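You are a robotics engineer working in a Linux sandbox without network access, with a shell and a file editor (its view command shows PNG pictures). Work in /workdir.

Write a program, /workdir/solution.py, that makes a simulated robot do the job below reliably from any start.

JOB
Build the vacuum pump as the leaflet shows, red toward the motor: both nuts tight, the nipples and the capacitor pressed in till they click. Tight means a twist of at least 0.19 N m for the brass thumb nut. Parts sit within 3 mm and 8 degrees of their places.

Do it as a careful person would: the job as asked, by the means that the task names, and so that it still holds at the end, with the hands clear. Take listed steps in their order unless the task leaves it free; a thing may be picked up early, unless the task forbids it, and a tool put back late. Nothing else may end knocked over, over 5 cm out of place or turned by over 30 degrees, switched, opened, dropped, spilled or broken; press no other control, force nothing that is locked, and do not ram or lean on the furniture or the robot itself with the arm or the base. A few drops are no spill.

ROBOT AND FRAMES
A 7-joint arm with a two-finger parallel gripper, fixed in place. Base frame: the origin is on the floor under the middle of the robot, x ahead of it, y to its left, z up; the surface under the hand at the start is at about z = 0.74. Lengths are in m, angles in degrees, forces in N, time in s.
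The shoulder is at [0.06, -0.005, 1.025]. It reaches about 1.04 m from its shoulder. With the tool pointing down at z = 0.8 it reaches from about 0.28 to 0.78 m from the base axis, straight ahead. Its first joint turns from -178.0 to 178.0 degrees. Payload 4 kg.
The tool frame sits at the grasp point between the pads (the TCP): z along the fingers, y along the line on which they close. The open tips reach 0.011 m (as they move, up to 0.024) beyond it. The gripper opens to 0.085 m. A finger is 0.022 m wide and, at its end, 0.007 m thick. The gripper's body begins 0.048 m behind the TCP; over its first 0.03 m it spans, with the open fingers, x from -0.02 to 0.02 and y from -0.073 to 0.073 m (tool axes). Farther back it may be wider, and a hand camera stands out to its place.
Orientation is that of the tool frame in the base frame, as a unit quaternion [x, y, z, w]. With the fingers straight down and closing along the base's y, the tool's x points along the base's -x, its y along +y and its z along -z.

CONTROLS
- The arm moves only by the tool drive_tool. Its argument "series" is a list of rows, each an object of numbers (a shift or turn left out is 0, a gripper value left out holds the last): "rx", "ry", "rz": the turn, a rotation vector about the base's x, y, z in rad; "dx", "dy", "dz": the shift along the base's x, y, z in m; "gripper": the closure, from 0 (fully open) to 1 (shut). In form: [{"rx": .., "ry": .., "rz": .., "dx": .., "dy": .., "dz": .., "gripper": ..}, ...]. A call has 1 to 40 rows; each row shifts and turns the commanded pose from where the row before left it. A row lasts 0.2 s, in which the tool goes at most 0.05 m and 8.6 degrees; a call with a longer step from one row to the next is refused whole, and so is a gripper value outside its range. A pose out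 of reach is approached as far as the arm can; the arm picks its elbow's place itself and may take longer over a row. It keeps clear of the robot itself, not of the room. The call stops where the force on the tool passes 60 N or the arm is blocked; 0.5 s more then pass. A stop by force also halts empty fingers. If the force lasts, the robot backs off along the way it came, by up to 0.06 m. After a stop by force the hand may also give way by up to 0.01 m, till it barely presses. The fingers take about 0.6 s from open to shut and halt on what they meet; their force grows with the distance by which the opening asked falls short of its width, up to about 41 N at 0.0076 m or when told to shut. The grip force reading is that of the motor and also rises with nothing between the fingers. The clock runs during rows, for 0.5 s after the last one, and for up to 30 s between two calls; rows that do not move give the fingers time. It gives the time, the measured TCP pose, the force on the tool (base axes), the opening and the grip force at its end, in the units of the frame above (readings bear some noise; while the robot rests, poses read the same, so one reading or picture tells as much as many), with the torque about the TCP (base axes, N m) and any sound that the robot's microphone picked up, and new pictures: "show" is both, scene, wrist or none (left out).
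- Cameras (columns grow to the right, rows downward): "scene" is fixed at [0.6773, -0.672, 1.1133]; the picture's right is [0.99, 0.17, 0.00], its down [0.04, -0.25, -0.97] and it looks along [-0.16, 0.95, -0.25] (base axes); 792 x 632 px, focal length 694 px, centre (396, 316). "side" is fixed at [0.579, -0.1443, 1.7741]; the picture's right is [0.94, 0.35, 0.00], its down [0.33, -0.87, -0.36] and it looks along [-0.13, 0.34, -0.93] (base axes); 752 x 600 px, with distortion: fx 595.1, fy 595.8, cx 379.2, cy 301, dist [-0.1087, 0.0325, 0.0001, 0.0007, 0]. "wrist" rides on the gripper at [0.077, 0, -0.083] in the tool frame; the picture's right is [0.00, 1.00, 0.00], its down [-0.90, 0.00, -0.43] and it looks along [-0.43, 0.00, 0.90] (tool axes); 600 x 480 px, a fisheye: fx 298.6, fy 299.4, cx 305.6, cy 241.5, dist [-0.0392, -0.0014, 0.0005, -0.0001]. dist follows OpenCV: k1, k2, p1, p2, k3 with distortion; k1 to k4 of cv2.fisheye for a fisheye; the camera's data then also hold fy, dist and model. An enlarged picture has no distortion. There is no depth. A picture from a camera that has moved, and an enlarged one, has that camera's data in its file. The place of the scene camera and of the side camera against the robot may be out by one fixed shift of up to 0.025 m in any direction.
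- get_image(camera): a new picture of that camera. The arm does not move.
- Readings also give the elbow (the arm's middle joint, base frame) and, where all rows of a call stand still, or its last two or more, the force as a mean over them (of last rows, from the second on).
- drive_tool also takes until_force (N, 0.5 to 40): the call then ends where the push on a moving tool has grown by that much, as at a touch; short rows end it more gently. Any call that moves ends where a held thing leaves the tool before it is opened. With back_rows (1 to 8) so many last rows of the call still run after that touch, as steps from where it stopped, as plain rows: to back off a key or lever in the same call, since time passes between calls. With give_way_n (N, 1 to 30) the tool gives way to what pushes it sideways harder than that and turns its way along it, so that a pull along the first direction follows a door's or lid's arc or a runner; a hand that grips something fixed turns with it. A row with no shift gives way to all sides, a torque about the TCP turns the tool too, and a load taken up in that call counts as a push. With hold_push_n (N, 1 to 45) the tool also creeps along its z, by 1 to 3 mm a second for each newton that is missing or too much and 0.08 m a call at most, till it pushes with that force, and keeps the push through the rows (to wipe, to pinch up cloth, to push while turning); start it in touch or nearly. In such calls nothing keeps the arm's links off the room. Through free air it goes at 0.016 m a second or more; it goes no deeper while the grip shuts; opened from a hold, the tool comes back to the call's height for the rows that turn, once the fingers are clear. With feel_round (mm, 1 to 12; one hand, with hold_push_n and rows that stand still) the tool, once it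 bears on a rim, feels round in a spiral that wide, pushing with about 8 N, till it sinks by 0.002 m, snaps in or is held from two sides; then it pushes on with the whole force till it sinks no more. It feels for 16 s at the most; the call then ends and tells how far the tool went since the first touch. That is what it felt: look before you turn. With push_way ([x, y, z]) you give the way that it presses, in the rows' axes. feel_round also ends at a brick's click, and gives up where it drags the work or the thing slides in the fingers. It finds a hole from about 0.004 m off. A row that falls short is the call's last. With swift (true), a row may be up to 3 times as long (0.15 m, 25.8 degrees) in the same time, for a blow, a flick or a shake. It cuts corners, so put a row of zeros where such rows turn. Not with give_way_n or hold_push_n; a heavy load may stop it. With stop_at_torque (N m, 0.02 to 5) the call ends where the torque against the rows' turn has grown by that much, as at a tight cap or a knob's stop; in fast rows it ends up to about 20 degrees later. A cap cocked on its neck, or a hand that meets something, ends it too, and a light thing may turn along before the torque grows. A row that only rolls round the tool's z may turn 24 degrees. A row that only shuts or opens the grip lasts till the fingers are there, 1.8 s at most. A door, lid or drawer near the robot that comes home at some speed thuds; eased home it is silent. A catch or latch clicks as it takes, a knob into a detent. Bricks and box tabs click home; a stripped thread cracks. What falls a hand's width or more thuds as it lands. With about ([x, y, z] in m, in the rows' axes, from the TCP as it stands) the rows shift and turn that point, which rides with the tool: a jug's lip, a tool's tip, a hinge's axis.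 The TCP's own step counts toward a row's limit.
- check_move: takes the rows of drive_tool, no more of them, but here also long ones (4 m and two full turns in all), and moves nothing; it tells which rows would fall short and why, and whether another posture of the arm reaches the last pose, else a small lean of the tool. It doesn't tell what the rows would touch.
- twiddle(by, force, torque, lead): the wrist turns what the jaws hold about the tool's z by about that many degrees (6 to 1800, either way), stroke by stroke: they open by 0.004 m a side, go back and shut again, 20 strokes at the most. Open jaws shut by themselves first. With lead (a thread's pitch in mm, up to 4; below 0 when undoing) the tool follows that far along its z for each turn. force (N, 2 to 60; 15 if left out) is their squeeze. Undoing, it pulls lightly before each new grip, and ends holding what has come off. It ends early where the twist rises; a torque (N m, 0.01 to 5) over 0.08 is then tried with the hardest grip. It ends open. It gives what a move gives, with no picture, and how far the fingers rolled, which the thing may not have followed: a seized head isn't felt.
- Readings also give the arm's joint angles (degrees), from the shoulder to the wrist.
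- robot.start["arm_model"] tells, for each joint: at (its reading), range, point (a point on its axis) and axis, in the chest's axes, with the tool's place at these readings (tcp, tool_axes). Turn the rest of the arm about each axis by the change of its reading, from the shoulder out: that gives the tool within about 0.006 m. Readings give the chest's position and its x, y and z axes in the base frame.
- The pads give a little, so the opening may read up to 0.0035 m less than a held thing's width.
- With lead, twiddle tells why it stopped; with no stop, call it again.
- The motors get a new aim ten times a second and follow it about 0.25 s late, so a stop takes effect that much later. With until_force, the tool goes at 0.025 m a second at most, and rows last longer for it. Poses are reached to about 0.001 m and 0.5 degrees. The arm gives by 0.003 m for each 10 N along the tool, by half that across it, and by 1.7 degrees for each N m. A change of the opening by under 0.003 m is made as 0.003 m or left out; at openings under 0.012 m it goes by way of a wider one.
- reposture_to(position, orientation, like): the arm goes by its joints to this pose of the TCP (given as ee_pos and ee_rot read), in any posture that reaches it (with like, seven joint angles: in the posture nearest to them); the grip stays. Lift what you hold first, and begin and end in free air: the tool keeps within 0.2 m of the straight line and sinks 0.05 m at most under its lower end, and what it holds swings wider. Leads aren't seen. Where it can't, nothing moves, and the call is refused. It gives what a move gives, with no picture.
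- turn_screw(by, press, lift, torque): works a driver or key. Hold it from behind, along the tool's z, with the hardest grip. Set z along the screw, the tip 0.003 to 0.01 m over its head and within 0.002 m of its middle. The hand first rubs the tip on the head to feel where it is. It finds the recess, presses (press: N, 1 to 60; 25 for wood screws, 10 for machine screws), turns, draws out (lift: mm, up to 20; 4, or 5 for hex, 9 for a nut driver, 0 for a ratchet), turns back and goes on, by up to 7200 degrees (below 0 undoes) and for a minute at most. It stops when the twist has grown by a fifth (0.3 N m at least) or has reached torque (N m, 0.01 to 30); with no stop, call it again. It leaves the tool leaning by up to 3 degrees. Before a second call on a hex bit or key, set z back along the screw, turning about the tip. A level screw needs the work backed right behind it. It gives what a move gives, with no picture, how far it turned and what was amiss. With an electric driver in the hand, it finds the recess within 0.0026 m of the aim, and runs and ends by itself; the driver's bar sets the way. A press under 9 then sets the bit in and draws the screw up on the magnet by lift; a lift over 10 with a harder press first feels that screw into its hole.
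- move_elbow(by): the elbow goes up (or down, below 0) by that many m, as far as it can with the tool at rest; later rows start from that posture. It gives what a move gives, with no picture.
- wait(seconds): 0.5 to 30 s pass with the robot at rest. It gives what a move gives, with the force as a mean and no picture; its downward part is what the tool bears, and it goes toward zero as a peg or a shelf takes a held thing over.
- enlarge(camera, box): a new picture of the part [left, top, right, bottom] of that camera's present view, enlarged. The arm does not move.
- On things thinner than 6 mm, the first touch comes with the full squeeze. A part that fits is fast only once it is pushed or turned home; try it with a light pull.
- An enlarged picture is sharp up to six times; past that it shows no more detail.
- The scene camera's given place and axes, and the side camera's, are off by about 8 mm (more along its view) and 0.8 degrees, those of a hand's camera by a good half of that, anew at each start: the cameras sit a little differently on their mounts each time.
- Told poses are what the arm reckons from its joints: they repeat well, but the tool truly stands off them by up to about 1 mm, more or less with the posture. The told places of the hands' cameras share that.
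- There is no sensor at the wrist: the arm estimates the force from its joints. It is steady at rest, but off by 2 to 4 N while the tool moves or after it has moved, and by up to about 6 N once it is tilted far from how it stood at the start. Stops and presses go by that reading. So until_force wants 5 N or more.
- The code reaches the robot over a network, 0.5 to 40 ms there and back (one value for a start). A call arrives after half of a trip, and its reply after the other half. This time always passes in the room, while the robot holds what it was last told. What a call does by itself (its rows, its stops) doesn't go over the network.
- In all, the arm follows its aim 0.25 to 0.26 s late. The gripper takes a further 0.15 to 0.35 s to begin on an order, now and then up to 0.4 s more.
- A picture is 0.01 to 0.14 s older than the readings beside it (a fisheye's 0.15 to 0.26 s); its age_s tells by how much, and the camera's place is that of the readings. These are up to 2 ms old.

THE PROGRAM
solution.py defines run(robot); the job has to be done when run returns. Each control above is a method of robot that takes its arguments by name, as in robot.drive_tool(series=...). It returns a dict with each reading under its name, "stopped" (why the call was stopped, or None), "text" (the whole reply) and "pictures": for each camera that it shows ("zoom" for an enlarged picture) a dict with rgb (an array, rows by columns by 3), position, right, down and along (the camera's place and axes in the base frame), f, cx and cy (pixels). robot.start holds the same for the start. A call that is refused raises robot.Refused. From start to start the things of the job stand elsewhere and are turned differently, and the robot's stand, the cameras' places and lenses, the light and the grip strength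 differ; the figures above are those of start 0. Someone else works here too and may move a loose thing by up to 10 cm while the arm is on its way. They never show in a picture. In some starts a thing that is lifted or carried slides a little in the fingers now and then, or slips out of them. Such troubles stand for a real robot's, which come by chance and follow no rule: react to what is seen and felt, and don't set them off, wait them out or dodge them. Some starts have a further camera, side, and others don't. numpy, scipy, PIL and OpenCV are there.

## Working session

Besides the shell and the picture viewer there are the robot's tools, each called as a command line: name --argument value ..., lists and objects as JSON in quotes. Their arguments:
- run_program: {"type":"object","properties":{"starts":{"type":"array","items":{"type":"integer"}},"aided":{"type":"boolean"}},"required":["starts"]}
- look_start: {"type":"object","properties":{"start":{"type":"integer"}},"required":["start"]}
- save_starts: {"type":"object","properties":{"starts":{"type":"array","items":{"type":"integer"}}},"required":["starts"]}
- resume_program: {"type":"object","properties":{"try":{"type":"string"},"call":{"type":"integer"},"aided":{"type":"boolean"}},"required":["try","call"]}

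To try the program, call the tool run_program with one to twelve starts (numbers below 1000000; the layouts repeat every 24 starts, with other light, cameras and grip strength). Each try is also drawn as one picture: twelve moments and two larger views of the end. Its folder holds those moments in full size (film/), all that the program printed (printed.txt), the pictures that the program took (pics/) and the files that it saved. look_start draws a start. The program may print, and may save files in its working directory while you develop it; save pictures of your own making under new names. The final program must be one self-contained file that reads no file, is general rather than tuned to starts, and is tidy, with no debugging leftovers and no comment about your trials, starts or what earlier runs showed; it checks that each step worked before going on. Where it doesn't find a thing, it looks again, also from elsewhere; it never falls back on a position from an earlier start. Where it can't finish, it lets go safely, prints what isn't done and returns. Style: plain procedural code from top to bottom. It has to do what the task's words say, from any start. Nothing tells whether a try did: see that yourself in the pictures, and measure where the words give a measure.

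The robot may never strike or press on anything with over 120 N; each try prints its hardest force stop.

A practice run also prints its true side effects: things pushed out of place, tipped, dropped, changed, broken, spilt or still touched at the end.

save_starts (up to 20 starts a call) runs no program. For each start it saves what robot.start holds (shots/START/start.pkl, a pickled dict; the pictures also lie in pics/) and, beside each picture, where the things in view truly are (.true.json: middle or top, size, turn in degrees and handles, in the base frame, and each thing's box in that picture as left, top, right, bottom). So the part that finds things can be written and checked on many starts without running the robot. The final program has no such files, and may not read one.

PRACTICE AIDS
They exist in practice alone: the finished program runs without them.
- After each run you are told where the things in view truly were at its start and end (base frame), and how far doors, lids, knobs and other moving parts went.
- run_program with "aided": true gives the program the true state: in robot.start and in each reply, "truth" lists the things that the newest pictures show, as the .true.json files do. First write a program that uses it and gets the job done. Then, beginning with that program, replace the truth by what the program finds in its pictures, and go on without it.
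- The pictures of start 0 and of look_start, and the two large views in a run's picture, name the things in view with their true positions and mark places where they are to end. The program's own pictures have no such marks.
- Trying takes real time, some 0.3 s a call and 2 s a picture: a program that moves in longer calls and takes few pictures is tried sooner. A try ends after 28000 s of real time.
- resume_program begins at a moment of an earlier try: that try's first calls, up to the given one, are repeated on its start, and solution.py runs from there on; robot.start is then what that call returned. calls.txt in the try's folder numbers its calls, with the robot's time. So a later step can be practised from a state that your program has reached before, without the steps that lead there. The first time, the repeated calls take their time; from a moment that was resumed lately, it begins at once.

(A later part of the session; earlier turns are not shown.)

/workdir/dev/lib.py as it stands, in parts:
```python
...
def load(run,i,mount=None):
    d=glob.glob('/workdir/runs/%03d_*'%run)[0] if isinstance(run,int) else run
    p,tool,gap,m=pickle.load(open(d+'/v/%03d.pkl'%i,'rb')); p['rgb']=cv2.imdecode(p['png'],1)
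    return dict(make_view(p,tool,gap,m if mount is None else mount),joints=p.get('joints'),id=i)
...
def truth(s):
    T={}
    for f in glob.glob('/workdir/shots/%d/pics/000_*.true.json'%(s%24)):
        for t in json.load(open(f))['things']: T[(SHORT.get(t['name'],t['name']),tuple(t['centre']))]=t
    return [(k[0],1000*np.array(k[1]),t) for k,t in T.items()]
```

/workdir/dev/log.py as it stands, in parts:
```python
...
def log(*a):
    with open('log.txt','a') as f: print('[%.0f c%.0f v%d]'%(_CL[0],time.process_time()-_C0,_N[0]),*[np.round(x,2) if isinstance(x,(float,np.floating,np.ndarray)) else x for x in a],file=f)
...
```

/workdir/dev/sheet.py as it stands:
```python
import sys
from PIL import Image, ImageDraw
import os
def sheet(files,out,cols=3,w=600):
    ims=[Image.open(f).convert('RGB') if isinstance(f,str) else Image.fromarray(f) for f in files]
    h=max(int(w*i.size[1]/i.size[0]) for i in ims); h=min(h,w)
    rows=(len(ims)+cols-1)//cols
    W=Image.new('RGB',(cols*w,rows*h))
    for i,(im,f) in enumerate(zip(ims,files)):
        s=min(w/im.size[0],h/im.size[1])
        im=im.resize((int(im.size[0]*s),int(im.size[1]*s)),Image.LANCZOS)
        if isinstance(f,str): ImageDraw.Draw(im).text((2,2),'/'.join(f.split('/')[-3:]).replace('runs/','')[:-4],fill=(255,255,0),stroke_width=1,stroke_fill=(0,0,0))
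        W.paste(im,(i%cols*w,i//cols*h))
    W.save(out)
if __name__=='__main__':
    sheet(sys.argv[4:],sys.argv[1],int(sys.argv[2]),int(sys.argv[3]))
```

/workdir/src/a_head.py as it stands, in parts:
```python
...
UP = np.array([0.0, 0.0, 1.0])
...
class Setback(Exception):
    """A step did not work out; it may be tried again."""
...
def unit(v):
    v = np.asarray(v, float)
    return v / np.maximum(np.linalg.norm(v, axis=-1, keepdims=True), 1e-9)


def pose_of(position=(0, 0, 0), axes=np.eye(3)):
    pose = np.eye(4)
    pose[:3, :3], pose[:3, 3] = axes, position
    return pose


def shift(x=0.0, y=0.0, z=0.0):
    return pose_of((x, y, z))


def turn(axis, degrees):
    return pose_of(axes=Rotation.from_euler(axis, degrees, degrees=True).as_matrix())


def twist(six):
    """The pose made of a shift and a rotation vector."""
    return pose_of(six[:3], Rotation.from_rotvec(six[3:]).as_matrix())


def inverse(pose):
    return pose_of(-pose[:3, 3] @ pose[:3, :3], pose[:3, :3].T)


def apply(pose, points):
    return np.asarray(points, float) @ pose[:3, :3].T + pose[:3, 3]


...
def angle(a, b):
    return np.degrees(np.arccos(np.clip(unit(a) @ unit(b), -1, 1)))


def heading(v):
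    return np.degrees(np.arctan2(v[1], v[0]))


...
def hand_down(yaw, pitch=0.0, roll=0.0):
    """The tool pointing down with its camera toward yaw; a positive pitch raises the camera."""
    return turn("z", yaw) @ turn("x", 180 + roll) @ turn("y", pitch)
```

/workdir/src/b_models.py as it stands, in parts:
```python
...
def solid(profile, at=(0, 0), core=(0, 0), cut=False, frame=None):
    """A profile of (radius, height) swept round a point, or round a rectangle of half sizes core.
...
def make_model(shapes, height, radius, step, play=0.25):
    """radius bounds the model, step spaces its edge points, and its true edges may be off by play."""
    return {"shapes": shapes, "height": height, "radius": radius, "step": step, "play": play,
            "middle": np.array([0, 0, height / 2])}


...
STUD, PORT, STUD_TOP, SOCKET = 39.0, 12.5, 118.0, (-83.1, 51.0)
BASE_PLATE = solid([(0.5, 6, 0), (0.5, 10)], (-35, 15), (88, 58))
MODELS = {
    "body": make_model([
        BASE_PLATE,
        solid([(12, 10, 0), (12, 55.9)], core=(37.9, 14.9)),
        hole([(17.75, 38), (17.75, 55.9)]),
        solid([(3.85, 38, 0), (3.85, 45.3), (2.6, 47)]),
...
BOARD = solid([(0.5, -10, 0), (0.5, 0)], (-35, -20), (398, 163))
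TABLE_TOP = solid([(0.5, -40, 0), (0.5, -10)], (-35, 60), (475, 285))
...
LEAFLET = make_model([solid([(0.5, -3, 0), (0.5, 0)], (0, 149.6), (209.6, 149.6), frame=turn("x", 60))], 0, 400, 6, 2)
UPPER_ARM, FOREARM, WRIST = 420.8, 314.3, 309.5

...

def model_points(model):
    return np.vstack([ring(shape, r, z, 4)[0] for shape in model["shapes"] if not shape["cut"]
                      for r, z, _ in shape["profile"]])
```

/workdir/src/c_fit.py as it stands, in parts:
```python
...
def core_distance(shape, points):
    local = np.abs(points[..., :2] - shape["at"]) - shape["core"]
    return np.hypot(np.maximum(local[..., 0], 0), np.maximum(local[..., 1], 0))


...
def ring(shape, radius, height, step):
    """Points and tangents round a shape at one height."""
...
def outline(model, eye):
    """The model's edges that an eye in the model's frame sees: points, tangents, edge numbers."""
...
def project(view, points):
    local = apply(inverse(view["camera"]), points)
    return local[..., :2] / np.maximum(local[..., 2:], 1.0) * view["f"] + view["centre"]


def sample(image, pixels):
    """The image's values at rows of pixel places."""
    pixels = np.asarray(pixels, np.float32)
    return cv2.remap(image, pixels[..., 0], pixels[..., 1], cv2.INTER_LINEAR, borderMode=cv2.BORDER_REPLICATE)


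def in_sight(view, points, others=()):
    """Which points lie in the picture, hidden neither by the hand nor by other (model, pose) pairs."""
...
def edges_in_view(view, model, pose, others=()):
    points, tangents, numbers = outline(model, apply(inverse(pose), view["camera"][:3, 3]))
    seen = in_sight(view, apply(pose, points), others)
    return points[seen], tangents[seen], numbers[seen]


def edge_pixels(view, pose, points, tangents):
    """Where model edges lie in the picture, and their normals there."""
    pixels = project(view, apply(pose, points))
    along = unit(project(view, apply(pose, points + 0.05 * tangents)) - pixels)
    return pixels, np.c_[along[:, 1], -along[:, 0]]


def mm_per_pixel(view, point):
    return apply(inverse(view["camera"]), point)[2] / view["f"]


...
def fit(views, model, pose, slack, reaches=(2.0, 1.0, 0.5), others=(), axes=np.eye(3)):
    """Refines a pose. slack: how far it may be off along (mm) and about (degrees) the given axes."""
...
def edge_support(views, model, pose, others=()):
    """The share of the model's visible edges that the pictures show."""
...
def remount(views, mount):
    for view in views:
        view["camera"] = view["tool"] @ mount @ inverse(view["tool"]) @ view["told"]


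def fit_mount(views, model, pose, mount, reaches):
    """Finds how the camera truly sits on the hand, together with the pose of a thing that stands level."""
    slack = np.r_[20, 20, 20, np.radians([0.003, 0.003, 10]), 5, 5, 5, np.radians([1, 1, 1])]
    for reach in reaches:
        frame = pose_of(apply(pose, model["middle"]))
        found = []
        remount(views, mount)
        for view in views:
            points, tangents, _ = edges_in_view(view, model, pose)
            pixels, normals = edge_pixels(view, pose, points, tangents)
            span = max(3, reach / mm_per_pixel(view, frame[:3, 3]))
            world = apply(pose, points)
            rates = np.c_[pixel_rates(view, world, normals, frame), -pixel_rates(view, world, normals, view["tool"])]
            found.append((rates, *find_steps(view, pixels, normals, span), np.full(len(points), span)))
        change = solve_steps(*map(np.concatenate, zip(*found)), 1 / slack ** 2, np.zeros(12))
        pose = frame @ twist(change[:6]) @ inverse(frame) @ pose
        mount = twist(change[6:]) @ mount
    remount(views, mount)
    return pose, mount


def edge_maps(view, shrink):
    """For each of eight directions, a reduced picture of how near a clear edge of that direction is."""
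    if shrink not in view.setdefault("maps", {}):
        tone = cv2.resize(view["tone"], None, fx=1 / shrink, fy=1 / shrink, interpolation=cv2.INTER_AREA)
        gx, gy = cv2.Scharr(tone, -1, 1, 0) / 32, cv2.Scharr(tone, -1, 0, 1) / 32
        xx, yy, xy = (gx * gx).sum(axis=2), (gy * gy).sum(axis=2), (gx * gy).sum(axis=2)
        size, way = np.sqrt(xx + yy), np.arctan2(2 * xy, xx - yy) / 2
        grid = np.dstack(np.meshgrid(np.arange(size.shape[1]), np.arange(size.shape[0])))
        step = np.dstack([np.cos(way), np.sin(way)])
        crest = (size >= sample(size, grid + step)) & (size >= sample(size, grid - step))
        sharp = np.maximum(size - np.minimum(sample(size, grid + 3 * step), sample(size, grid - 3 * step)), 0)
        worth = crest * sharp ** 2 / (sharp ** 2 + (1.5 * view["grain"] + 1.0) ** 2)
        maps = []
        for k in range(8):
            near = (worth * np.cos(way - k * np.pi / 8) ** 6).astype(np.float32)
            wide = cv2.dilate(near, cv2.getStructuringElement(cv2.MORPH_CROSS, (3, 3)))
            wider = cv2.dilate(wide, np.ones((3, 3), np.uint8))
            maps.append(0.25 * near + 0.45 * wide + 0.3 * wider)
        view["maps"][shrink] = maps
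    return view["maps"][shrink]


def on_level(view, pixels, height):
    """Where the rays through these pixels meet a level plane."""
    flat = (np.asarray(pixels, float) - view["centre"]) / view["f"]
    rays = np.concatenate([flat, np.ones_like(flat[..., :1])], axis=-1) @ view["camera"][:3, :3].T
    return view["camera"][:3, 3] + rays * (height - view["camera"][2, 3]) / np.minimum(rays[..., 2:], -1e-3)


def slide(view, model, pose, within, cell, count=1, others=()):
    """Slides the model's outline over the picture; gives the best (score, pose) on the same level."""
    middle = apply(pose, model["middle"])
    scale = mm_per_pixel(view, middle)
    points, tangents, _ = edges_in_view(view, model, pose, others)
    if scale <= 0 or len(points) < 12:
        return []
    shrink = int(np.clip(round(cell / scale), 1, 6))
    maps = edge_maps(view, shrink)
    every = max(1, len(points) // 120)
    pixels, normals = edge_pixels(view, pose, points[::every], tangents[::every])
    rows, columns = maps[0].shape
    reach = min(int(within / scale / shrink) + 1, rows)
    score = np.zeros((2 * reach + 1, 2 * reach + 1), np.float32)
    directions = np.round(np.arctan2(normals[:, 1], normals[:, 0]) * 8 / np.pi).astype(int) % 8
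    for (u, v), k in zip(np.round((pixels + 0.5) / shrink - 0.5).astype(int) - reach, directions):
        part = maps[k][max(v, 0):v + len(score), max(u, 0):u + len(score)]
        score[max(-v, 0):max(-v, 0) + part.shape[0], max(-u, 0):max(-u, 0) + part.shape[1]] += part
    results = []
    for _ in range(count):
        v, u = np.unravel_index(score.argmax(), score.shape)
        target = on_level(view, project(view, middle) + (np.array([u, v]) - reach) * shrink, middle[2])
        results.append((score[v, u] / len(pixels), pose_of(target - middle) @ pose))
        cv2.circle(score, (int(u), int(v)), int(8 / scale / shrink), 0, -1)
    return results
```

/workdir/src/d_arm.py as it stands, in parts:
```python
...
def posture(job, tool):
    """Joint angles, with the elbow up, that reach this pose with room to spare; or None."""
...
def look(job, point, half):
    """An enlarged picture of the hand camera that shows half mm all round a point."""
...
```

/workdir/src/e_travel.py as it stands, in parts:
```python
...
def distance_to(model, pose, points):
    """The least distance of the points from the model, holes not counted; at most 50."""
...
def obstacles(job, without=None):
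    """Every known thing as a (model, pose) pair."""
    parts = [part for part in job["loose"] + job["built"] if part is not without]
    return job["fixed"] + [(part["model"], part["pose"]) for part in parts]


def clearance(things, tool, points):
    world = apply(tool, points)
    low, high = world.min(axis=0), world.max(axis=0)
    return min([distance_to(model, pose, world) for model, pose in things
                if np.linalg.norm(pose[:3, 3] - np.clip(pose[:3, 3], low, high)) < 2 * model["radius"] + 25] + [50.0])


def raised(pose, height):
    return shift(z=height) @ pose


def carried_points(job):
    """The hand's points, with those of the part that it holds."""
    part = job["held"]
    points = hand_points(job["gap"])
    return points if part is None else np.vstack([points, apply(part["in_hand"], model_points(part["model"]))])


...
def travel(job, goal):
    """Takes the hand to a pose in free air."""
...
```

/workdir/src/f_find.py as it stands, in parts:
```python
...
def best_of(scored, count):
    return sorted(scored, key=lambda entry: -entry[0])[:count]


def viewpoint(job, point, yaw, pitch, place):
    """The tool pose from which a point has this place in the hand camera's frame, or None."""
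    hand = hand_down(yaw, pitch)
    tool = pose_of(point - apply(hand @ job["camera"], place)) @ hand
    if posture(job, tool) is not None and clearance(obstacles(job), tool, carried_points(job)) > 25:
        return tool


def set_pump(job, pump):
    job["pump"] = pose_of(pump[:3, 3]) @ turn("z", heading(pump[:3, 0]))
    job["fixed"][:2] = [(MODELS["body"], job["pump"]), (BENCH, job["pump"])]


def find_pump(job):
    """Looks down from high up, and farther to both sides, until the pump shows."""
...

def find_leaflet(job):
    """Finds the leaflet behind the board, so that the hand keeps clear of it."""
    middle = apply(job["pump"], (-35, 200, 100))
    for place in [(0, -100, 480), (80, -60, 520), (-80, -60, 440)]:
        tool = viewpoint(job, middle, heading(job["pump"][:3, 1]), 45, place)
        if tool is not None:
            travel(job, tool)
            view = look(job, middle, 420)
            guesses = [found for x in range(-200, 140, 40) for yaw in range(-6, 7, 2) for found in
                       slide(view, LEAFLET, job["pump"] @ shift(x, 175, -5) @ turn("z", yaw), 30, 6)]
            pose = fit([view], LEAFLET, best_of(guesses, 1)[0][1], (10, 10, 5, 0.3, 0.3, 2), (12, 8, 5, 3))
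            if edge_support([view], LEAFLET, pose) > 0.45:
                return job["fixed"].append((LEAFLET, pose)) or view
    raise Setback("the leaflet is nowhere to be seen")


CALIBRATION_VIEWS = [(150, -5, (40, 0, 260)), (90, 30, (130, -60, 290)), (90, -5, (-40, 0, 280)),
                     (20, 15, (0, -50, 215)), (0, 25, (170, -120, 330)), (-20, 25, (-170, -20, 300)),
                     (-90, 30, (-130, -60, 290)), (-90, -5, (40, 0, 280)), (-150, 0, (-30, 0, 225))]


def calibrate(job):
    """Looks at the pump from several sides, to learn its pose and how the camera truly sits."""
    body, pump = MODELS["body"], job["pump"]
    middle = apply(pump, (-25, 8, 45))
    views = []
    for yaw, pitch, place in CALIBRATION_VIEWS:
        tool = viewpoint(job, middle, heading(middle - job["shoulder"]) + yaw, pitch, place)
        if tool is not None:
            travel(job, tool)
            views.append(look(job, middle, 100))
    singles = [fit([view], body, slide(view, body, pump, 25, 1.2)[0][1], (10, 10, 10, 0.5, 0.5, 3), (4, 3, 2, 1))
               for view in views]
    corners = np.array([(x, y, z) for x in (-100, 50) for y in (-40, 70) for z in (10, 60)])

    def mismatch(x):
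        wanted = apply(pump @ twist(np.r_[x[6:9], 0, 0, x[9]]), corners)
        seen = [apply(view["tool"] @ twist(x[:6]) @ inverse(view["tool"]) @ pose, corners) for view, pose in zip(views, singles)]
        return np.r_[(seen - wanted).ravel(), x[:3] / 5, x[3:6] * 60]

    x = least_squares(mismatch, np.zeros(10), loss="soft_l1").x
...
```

```bash
cd /workdir && python3 - <<'E'
s=open('src/c_fit.py').read()
a=s.index('def fit_mount('); b=s.index('def edge_maps(')
s=s[:a]+s[b:]
a=s.index('def slide(')
s=s[:a]+'''def match(maps, pixels, normals, size):
    """How well an outline lies on the edge maps when it is shifted right and down by each number of cells."""
    score = np.zeros(size, np.float32)
    directions = np.round(np.arctan2(normals[:, 1], normals[:, 0]) * 8 / np.pi).astype(int) % 8
    for (u, v), k in zip(np.round(pixels).astype(int).tolist(), directions):
        part = maps[k][max(v, 0):max(v + size[0], 0), max(u, 0):max(u + size[1], 0)]
        score[max(-v, 0):max(-v, 0) + part.shape[0], max(-u, 0):max(-u, 0) + part.shape[1]] += part
    return score / len(pixels)


def peaks(score, count, apart):
    """The highest places of a score picture, as (score, column and row)."""
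    found = []
    for _ in range(count):
        v, u = np.unravel_index(score.argmax(), score.shape)
        found.append((float(score[v, u]), np.array([u, v])))
        cv2.circle(score, (int(u), int(v)), int(apart), 0, -1)
    return found


def slide(view, model, pose, within, cell, count=1, others=()):
    """Slides the model's outline over the picture; gives the best (score, pose) on the same level."""
    middle = apply(pose, model["middle"])
    scale = mm_per_pixel(view, middle)
    points, tangents, _ = edges_in_view(view, model, pose, others)
    if scale <= 0 or len(points) < 12:
        return []
    shrink = int(np.clip(round(cell / scale), 1, 6))
    every = max(1, len(points) // 120)
    pixels, normals = edge_pixels(view, pose, points[::every], tangents[::every])
    reach = min(int(within / scale), len(view["rgb"])) // shrink + 1
    score = match(edge_maps(view, shrink), (pixels + 0.5) / shrink - 0.5 - reach, normals, (2 * reach + 1,) * 2)
    return [(value, pose_of(on_level(view, project(view, middle) + (place - reach) * shrink, middle[2]) - middle) @ pose)
            for value, place in peaks(score, count, 8 / scale / shrink)]


def colour_map(view, colour):
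    """Where the picture has the named colour."""
    if "colours" not in view:
        red, green, blue = np.log(cv2.GaussianBlur(view["rgb"], (0, 0), 1.2) + 5).transpose(2, 0, 1)
        maps = {"red": (red - green > 0.25) & (green - blue < 0.75 * (red - green)), "blue": blue - red > 0.22,
                "green": (green - red > 0.17) & (green - blue > 0.15), "yellow": (green - blue > 0.45) & (red > green - 0.1)}
        maps["grey"] = ~np.any(list(maps.values()), axis=0)
        dark = green < np.percentile(green[::8, ::8], 70) - 0.4
        view["colours"] = dict(maps, black=maps["grey"] & dark, white=maps["grey"] & ~dark)
    return view["colours"][colour]


def colour_share(view, points, colour):
    """The share of the patch spanned by the points that has the named colour."""
    patch = np.zeros(view["rgb"].shape[:2], np.uint8)
    points = points[in_sight(view, points)]
    if len(points) < 6:
        return 0.0
    cv2.fillConvexPoly(patch, cv2.convexHull(np.round(project(view, points)).astype(np.int32)), 1)
    return colour_map(view, colour)[patch > 0].mean()


'''
open('src/c_fit.py','w').write(s)

s=open('src/f_find.py').read()
a=s.index('def viewpoint'); b=s.index('def set_pump')
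s=s[:a]+'''def view_from(job, point, yaw, pitch, place):
    """Brings the hand camera to where a point has this place in its frame, as near to that yaw and pitch as it can."""
    things, points = obstacles(job), carried_points(job)
    changes = [(spin, tip) for spin in (0, -25, 25, -50, 50) for tip in (0, 10, -10, 20, -20, 30, -30)]
    for spin, tip in sorted(changes, key=lambda change: abs(change[0]) + 2 * abs(change[1])):
        hand = hand_down(yaw + spin, pitch + tip)
        tool = pose_of(point - apply(hand @ job["mount"] @ job["camera"], place)) @ hand
        if posture(job, tool) is not None and clearance(things, tool, points) > 25:
            travel(job, tool)
            return True
    return False


'''+s[b:]
a=s.index('def find_leaflet')
s=s[:a]+'''def find_leaflet(job):
    """Finds the leaflet behind the board, so that the hand keeps clear of it. Gives the picture that showed it."""
    middle = apply(job["pump"], (-35, 200, 100))
    for place in [(0, -100, 480), (120, -60, 520), (-120, -60, 440)]:
        if view_from(job, middle, heading(job["pump"][:3, 1]), 40, place):
            view = look(job, middle, 420)
            guesses = [found for x in range(-200, 140, 40) for yaw in range(-6, 7, 2) for found in
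                       slide(view, LEAFLET, job["pump"] @ shift(x, 175, -5) @ turn("z", yaw), 30, 6)]
            pose = fit([view], LEAFLET, best_of(guesses, 1)[0][1], (10, 10, 5, 0.3, 0.3, 2), (12, 8, 5, 3))
            if edge_support([view], LEAFLET, pose) > 0.45:
                job["fixed"].append((LEAFLET, pose))
                return view
    raise Setback("the leaflet is nowhere to be seen")


CALIBRATION_VIEWS = [(150, -5, (40, 0, 260)), (90, -5, (-40, 0, 280)), (90, 20, (130, -60, 290)),
                     (20, 15, (0, -50, 215)), (0, 25, (170, -120, 330)), (-20, 25, (-170, -20, 300)),
                     (-90, 20, (-130, -60, 290)), (-90, -5, (40, 0, 280)), (-150, 0, (-30, 0, 225))]


def calibrate(job):
    """Looks at the pump from several sides, to learn its pose and how the camera truly sits on the hand."""
    body = MODELS["body"]
    middle = apply(job["pump"], (-25, 8, 45))
    views = [look(job, middle, 100) for yaw, pitch, place in CALIBRATION_VIEWS
             if view_from(job, middle, heading(middle - job["shoulder"]) + yaw, pitch, place)]
    corners = np.array([(x, y, z) for x in (-100, 50) for y in (-40, 70) for z in (10, 80)])

    def mismatch(x, seen):
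        remount(views, twist(x[:6]) @ job["mount"])
        wanted = apply(job["pump"] @ twist(np.r_[x[6:9], 0, 0, x[9]]), corners)
        return np.r_[np.ravel([project(view, wanted) - pixels for view, pixels in seen]), x[:3] / 3, x[3:6] * 100]

    for _ in range(2):
        poses = [(view, fit([view], body, pose, (10, 10, 10, 0.5, 0.5, 3), (4, 3, 2, 1, 0.7)))
                 for view in views for _, pose in slide(view, body, job["pump"], 25, 1.2)]
        seen = [(view, project(view, apply(pose, corners))) for view, pose in poses if edge_support([view], body, pose) > 0.6]
        if len(seen) < 5:
            raise Setback("the pump's body does not show clearly")
        x = least_squares(mismatch, np.zeros(10), loss="soft_l1", f_scale=3, x_scale="jac", args=(seen,)).x
        job["mount"] = twist(x[:6]) @ job["mount"]
        set_pump(job, job["pump"] @ twist(np.r_[x[6:9], 0, 0, x[9]]))
        remount(views, job["mount"])


def find_bench(job):
    """Finds the things that stay where they are."""
    find_pump(job)
    view = find_leaflet(job)
    in_camera = inverse(view["camera"]) @ job["fixed"][2][1]
    calibrate(job)
    remount([view], job["mount"])
    pose = view["camera"] @ in_camera
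    pose = shift(*pose[:2, 3], job["pump"][2, 3] - 5) @ turn("z", heading(pose[:3, 0]))
    job["fixed"][2] = LEAFLET, fit([view], LEAFLET, pose, (5, 5, 0.2, 0.1, 0.1, 1), (5, 3, 3))


'''
open('src/f_find.py','w').write(s)

s=open('src/b_models.py').read()
s=s.replace('''UPPER_ARM, FOREARM, WRIST''','''
# For each part: its model, its colour, and the tilts at which it can rest, the usual one first.
PARTS = {
    "piston": ("piston", "white", (0, 131, 180, 90)),
    "diaphragm": ("diaphragm", "red", (0,)),
    "chamber plate": ("chamber plate", "white", (0,)),
    "valve plate": ("valve plate", "white", (0,)),
    "red valve": ("valve", "red", (0, 90, 180)),
    "blue valve": ("valve", "blue", (0, 90, 180)),
    "gasket": ("gasket", "green", (0,)),
    "head": ("head", "black", (0,)),
    "collar": ("collar", "grey", (0, 90)),
    "nut": ("nut", "yellow", (0, 90, 180)),
    "red nipple": ("nipple", "red", (90, 0)),
    "blue nipple": ("nipple", "blue", (90, 0)),
    "capacitor": ("capacitor", "yellow", (90, 0, 180)),
}

# The leaflet's steps: each part with its place in the pump's frame.
STEPS = [("piston", (0, 0, 38)), ("diaphragm", (0, 0, 56)), ("chamber plate", (0, 0, 59)), ("valve plate", (0, 0, 71)),
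         ("red valve", (-PORT, 0, 75)), ("blue valve", (PORT, 0, 75)), ("gasket", (0, 0, 81)), ("head", (0, 0, 83)),
         ("collar", (-STUD, 0, 95)), ("collar", (STUD, 0, 95)), ("nut", (-STUD, 0, 104)), ("nut", (STUD, 0, 104)),
         ("red nipple", (-PORT, 0, 95)), ("blue nipple", (PORT, 0, 95)), ("capacitor", (*SOCKET, 10))]

UPPER_ARM, FOREARM, WRIST''')
s=s.replace('''"middle": np.array([0, 0, height / 2])}''','''"middle": np.array([0, 0, height / 2]), "round": not shapes[0]["core"].any()}''')
s=s.replace('''def model_points(model):
    return np.vstack([ring(shape, r, z, 4)[0] for shape in model["shapes"] if not shape["cut"]
                      for r, z, _ in shape["profile"]])
''','''def model_points(model):
    """Points along all corners of a part."""
    if "points" not in model:
        model["points"] = np.vstack([ring(shape, r, z, 3)[0] for shape in model["shapes"] if not shape["cut"]
                                     for r, z, _ in shape["profile"]])
    return model["points"]
''')
open('src/b_models.py','w').write(s)
E
cat > src/g_search.py <<'E'
# ---------------------------------------------------------------- finding the loose parts

def middle_of(part):
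    return apply(part["pose"], part["model"]["middle"])


def ground(job, point):
    """The height of the pump's base plate, the board or the table under a point."""
    local = apply(inverse(job["pump"]), point)
    return job["pump"][2, 3] + max([-10] + [shape["profile"][-1, 1] for shape in (BASE_PLATE, BOARD)
                                           if core_distance(shape, local) < 1.5])


def resting(model, place, yaw, tilt):
    """The pose of a part that rests at this tilt with its middle over a place."""
    pose = turn("z", yaw) @ turn("y", tilt) @ shift(*-model["middle"])
    return pose_of(place) @ raised(pose, -apply(pose, model_points(model))[:, 2].min())


def turned(model, pose, spin):
    """The pose after a turn about the part's middle, in the part's axes."""
    return pose @ shift(*model["middle"]) @ spin @ shift(*-model["middle"])


def plan_view(job, view):
    """The picture as seen straight down from the same place, at 0.6 mm to the pixel on the board."""
    eye, height, size = view["camera"][:3, 3], job["pump"][2, 3] + 8, len(view["rgb"])
    camera = pose_of(eye) @ turn("z", heading(view["camera"][:3, 0])) @ turn("x", 180)
    corners = apply(inverse(camera), on_level(view, size * np.array([(0, 0), (1, 0), (0, 1), (1, 1)]), height))[:, :2]
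    middle = apply(inverse(camera), on_level(view, (size / 2, size / 2), height))[:2]
    corners = np.clip(corners, middle - 200, middle + 200) / 0.6
    plan = {"camera": camera, "f": (eye[2] - height) / 0.6, "centre": -corners.min(axis=0), "grain": view["grain"]}
    plan["places"] = on_level(plan, np.dstack(np.meshgrid(*map(np.arange, 6 * np.ceil(np.ptp(corners, axis=0) / 6)))), height)
    pixels = project(view, plan["places"])
    plan["rgb"], plan["tone"] = sample(view["rgb"], pixels), sample(view["tone"], pixels)
    behind = apply(inverse(job["fixed"][2][1]), plan["places"])
    plan["open"] = (((pixels > 0) & (pixels < size)).all(axis=2) & ~((behind[..., 1] > 0) & (np.abs(behind[..., 0]) < 210))
                    & (core_distance(TABLE_TOP, apply(inverse(job["pump"]), plan["places"])) < 5))
    return plan


def likely_places(plan, model, colour, tilt):
    """Where the part's outline from above lies best on the plan, as (score, place, yaw)."""
    shrink = 2 if model["round"] else 3
    maps, side = edge_maps(plan, shrink), int(model["radius"] / 0.6)
    gate = (plan["open"] & (cv2.blur(colour_map(plan, colour).astype(np.float32), (side, side)) > 0.15))[::shrink, ::shrink]
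    if not gate.any():
        return []
    left, top, width, height = cv2.boundingRect(gate.astype(np.uint8))
    pose = resting(model, (0, 0, 0), 0, tilt)
    points, tangents, _ = outline(model, apply(inverse(pose), (0, 0, 400)))
    every = max(1, len(points) // 80)
    points, normals = apply(pose, points[::every]), np.cross(tangents[::every] @ pose[:3, :3].T, UP)
    yaws = range(0, 180, 5) if not model["round"] else range(0, 360, 10) if tilt % 180 else [0]
    spins = [(inverse(plan["camera"]) @ turn("z", yaw))[:2, :3].T for yaw in yaws]
    scores = np.array([match(maps, points @ spin / 0.6 / shrink + (left, top), normals @ spin, (height, width)) for spin in spins])
    best = peaks(scores.max(axis=0) * gate[top:top + height, left:left + width], 4, model["radius"] / 0.6 / shrink)
    return [(score, plan["places"][(v + top) * shrink, (u + left) * shrink], yaws[scores[:, v, u].argmax()])
            for score, (u, v) in best if score > 0.2]


def views_of(views, model, pose):
    """The pictures that show a fair share of a part."""
    points = apply(pose, model_points(model)[::5])
    return [view for view in views if in_sight(view, points).mean() > 0.45]


def triangulate(views, model, pose, within):
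    """Lays the outline on each picture, and moves the part to where the lines of sight meet. Gives (score, pose)."""
    middle = apply(pose, model["middle"])
    pull, total, scores = 0.002 * np.eye(3), np.zeros(3), []
    for view in views:
        for score, found in slide(view, model, pose, within, max(0.5, model["radius"] / 40)):
            point = apply(found, model["middle"])
            ray = unit(point - view["camera"][:3, 3])
            across = score * (np.eye(3) - np.outer(ray, ray))
            pull, total = pull + across, total + across @ (point - middle)
            scores.append(score)
    return np.mean(scores or [0]), pose_of(np.linalg.solve(pull, total)) @ pose


def pin_down(job, views, name, pose, within):
    """Fits a part that lies near a pose. Gives the part with a score from 0 to 1."""
    model, colour, tilts = MODELS[PARTS[name][0]], *PARTS[name][1:]
    views = views_of(views, model, pose)
    if not model["round"]:
        spins = [turn("x", roll) @ turn("y", pitch) for roll, pitch in [(0, 0), (-13, 0), (13, 0), (0, -9), (0, 9)]]
    elif abs(pose[2, 2]) > 0.8:
        spins = [np.eye(4)] + [turn("z", way) @ turn("x", 22) for way in range(0, 360, 90)]
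    else:
        spins = [twist(np.r_[0, 0, 0, pose[2, :3] * np.radians(yaw)]) for yaw in (0, -8, 8, 180, 172, 188)]
    reaches = (2, 1.2, 0.8, 0.5) if model["round"] else (4, 3, 2, 1.2, 0.7)
    guesses = best_of([triangulate(views, model, turned(model, pose, spin), within) for spin in spins], 2)
    poses = [fit(views, model, guess, (3, 3, 3, 8, 8, 8), reaches) for _, guess in guesses]
    support, pose = best_of([(edge_support(views, model, pose), pose) for pose in poses], 1)[0]
    tilt = min(tilts, key=lambda rest: abs(rest - angle(pose[:3, 2], UP)))
    middle = apply(pose, model["middle"])
    flat = resting(model, (*middle[:2], ground(job, middle)), heading(pose[:3, 2 if tilt % 180 else 0]), tilt)
    flat = fit(views, model, flat, (3, 3, 0.05, 0.01, 0.01, 8), reaches)
    support, pose = best_of([(support, pose), (edge_support(views, model, flat) + 0.06, flat)], 1)[0]
    if name == "head" and views and port_colours(views, pose) < 0:
        pose = pose @ turn("z", 180)
    share = max([0] + [colour_share(view, apply(pose, model_points(model)), colour) for view in views])
    return {"name": name, "model": model, "pose": pose, "score": support * min(1, share / 0.4), "views": views}


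def port_colours(views, pose):
    """Near 1 if the head's red port is on its -x side, near -1 if it is on the other."""
    ports = [apply(pose, ring(solid([(9, 21)], (x, 0)), 9, 21, 3)[0]) for x in (-PORT, PORT)]
    return np.mean([sign * (colour_share(view, port, "red") - colour_share(view, port, "blue"))
                    for view in views for sign, port in zip((1, -1), ports)])


def clash(part, other):
    """Whether two findings claim the same room."""
    small, large = sorted([part, other], key=lambda entry: entry["model"]["radius"])
    if not small["model"]["round"]:
        return np.linalg.norm(middle_of(small) - middle_of(large)) < 30
    column = middle_of(small) + np.outer([-8, 0, 8], UP)
    return distance_to(large["model"], large["pose"], column) < 2


def search(job, views, names):
    """Looks for the named parts in the pictures, and adds those that it finds to the loose ones."""
    plans = [plan_view(job, view) for view in views]
    found = []
    for name in set(names):
        model, colour, tilts = MODELS[PARTS[name][0]], *PARTS[name][1:]
        for tilt in tilts:
            tried = []
            for score, place, yaw in best_of([entry for plan in plans for entry in likely_places(plan, model, colour, tilt)], 40):
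                if len(tried) < 6 and all(np.linalg.norm(place - other) > model["radius"] for other in tried):
                    tried.append(place)
                    found.append(dict(pin_down(job, views, name, resting(model, (*place[:2], ground(job, place)), yaw, tilt), 12), s0=score, rank=len(tried), tilt=tilt))
    return found


E
cat > /tmp/w/det.py <<'E'
exec(open('/workdir/dev/lib.py').read())
import cProfile,pstats
for s in map(int,sys.argv[1:]):
    d='/workdir/runs/010_start%d'%s
    P,m,n=pickle.load(open(d+'/cal.pkl','rb')); job=pickle.load(open(d+'/job.pkl','rb'))
    V=[load(d,n+k,m) for k in range(1,13)]
    t=time.time(); pr=cProfile.Profile(); F=pr.runcall(search,job,V,[a for a,_ in STEPS]); print('start',s,time.time()-t,len(F))
    T=truth(s)
    for name in PARTS:
        o=[]
        for f in sorted([f for f in F if f['name']==name],key=lambda f:-f['score'])[:5]:
            e=min(((np.linalg.norm(middle_of(f)-c),nm,tt['tilt']) for nm,c,tt in T))
            o.append('%.2f(%.2f r%d t%d>%d v%d %s)'%(f['score'],f['s0'],f['rank'],f['tilt'],angle(f['pose'][:3,2],UP),len(f['views']),'OK %.1f t%d'%(e[0],e[2]) if e[1]==name else e[1][:8] if e[0]<60 else '-'))
        print('%-8s'%name[:8],*o)
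pstats.Stats(pr).sort_stats('tottime').print_stats(12)
E
python3 /tmp/w/det.py 8 | cut -c1-220
```

```text
start 8 37.99747276306152 153
piston   0.86(0.80 r1 t0>0 v5 OK 0.9 t0) 0.82(0.96 r1 t180>177 v4 OK 11.4 t0) 0.68(0.79 r2 t180>165 v3 chamber ) 0.67(0.73 r3 t180>160 v5 body) 0.63(0.63 r2 t131>138 v5 OK 15.6 t0)
diaphrag 0.79(0.62 r2 t0>9 v3 OK 0.8 t10) 0.27(0.25 r5 t0>0 v3 OK 48.5 t10) 0.13(0.65 r1 t0>1 v3 head) 0.09(0.27 r4 t0>0 v3 OK 63.2 t10) 0.05(0.31 r3 t0>6 v2 red nipp)
chamber  1.00(0.87 r1 t0>0 v2 OK 0.7 t0) 0.70(0.61 r2 t0>3 v2 valve pl) 0.50(0.49 r3 t0>15 v5 body) 0.27(0.36 r6 t0>0 v5 gasket) 0.26(0.42 r5 t0>0 v5 piston)
valve pl 1.01(0.82 r1 t0>0 v2 OK 0.7 t0) 0.68(0.66 r2 t0>0 v2 chamber ) 0.37(0.41 r3 t0>19 v6 body) 0.29(0.40 r5 t0>18 v5 -) 0.10(0.38 r6 t0>9 v3 diaphrag)
red valv 0.92(0.88 r1 t0>0 v2 OK 0.4 t0) 0.90(0.86 r1 t180>179 v2 OK 0.7 t0) 0.72(0.82 r2 t180>178 v3 head) 0.65(0.69 r2 t0>1 v3 head) 0.62(0.72 r3 t180>153 v2 red nipp)
blue val 0.94(0.84 r1 t0>0 v2 OK 0.4 t0) 0.93(0.87 r1 t180>175 v2 OK 0.9 t0) 0.68(0.83 r2 t180>152 v3 head) 0.59(0.27 r5 t0>26 v3 head) 0.59(0.68 r2 t0>26 v3 head)
gasket   0.96(0.85 r1 t0>0 v4 OK 0.5 t0) 0.29(0.33 r2 t0>13 v4 OK 44.8 t0) 0.18(0.29 r3 t0>22 v6 OK 50.8 t0)
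head     0.96(0.70 r1 t0>0 v3 OK 0.5 t0) 0.26(0.47 r4 t0>9 v3 diaphrag) 0.26(0.43 r5 t0>8 v5 -) 0.23(0.69 r2 t0>0 v4 gasket) 0.13(0.53 r3 t0>0 v3 chamber )
collar   0.95(0.96 r1 t0>0 v2 OK 0.3 t0) 0.82(0.75 r4 t90>96 v2 -) 0.82(0.77 r2 t90>83 v2 -) 0.69(0.73 r5 t90>89 v2 OK 0.6 t90) 0.68(0.74 r4 t0>0 v2 valve pl)
nut      0.87(0.89 r2 t0>4 v2 OK 0.9 t0) 0.84(0.90 r1 t0>16 v4 OK 2.1 t0) 0.72(0.75 r1 t90>89 v2 capacito) 0.71(0.66 r3 t90>89 v2 capacito) 0.65(0.63 r2 t180>175 v2 OK 4.3 t0)
red nipp 0.69(0.45 r1 t90>90 v2 OK 0.9 t90) 0.65(0.72 r1 t0>0 v2 red valv) 0.57(0.65 r2 t0>35 v3 head) 0.40(0.54 r4 t0>20 v2 OK 11.0 t90) 0.30(0.35 r5 t90>90 v2 red valv)
blue nip 0.61(0.45 r1 t90>90 v2 OK 1.0 t90) 0.59(0.70 r1 t0>0 v2 blue val) 0.52(0.62 r2 t0>35 v3 head) 0.38(0.44 r3 t0>22 v2 OK 5.8 t90) 0.28(0.26 r6 t90>90 v2 OK 11.4 t90)
capacito 0.77(0.84 r1 t90>90 v2 OK 0.2 t90) 0.58(0.49 r2 t0>6 v2 nut) 0.55(0.65 r2 t180>157 v2 nut) 0.55(0.49 r1 t0>4 v4 nut) 0.52(0.38 r3 t180>132 v3 OK 9.5 t90)
         21101637 function calls in 37.997 seconds

   Ordered by: internal time
   List reduced from 252 to 12 due to restriction <12>

   ncalls  tottime  percall  cumtime  percall filename:lineno(function)
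     7077    8.354    0.001    9.137    0.001 /workdir/src/c_fit.py:255(match)
   482311    3.181    0.000    3.181    0.000 {method 'reduce' of 'numpy.ufunc' objects}
     2721    2.804    0.001    3.300    0.001 /workdir/src/c_fit.py:226(edge_maps)
    11776    2.010    0.000    8.715    0.001 /workdir/src/c_fit.py:93(in_sight)
   470324    1.786    0.000    1.862    0.000 /workdir/src/a_head.py:50(apply)
     9646    1.541    0.000    8.799    0.001 /workdir/src/c_fit.py:63(outline)
     9646    1.312    0.000    2.766    0.000 /workdir/src/c_fit.py:8(inside)
    20781    1.309    0.000    1.309    0.000 /workdir/src/c_fit.py:3(core_distance)
    20157    0.996    0.000    2.757    0.000 /workdir/src/c_fit.py:42(flanks)
     7014    0.881    0.000    2.965    0.000 /workdir/src/c_fit.py:132(find_steps)
  7340797    0.689    0.000    0.689    0.000 {built-in method builtins.max}
```

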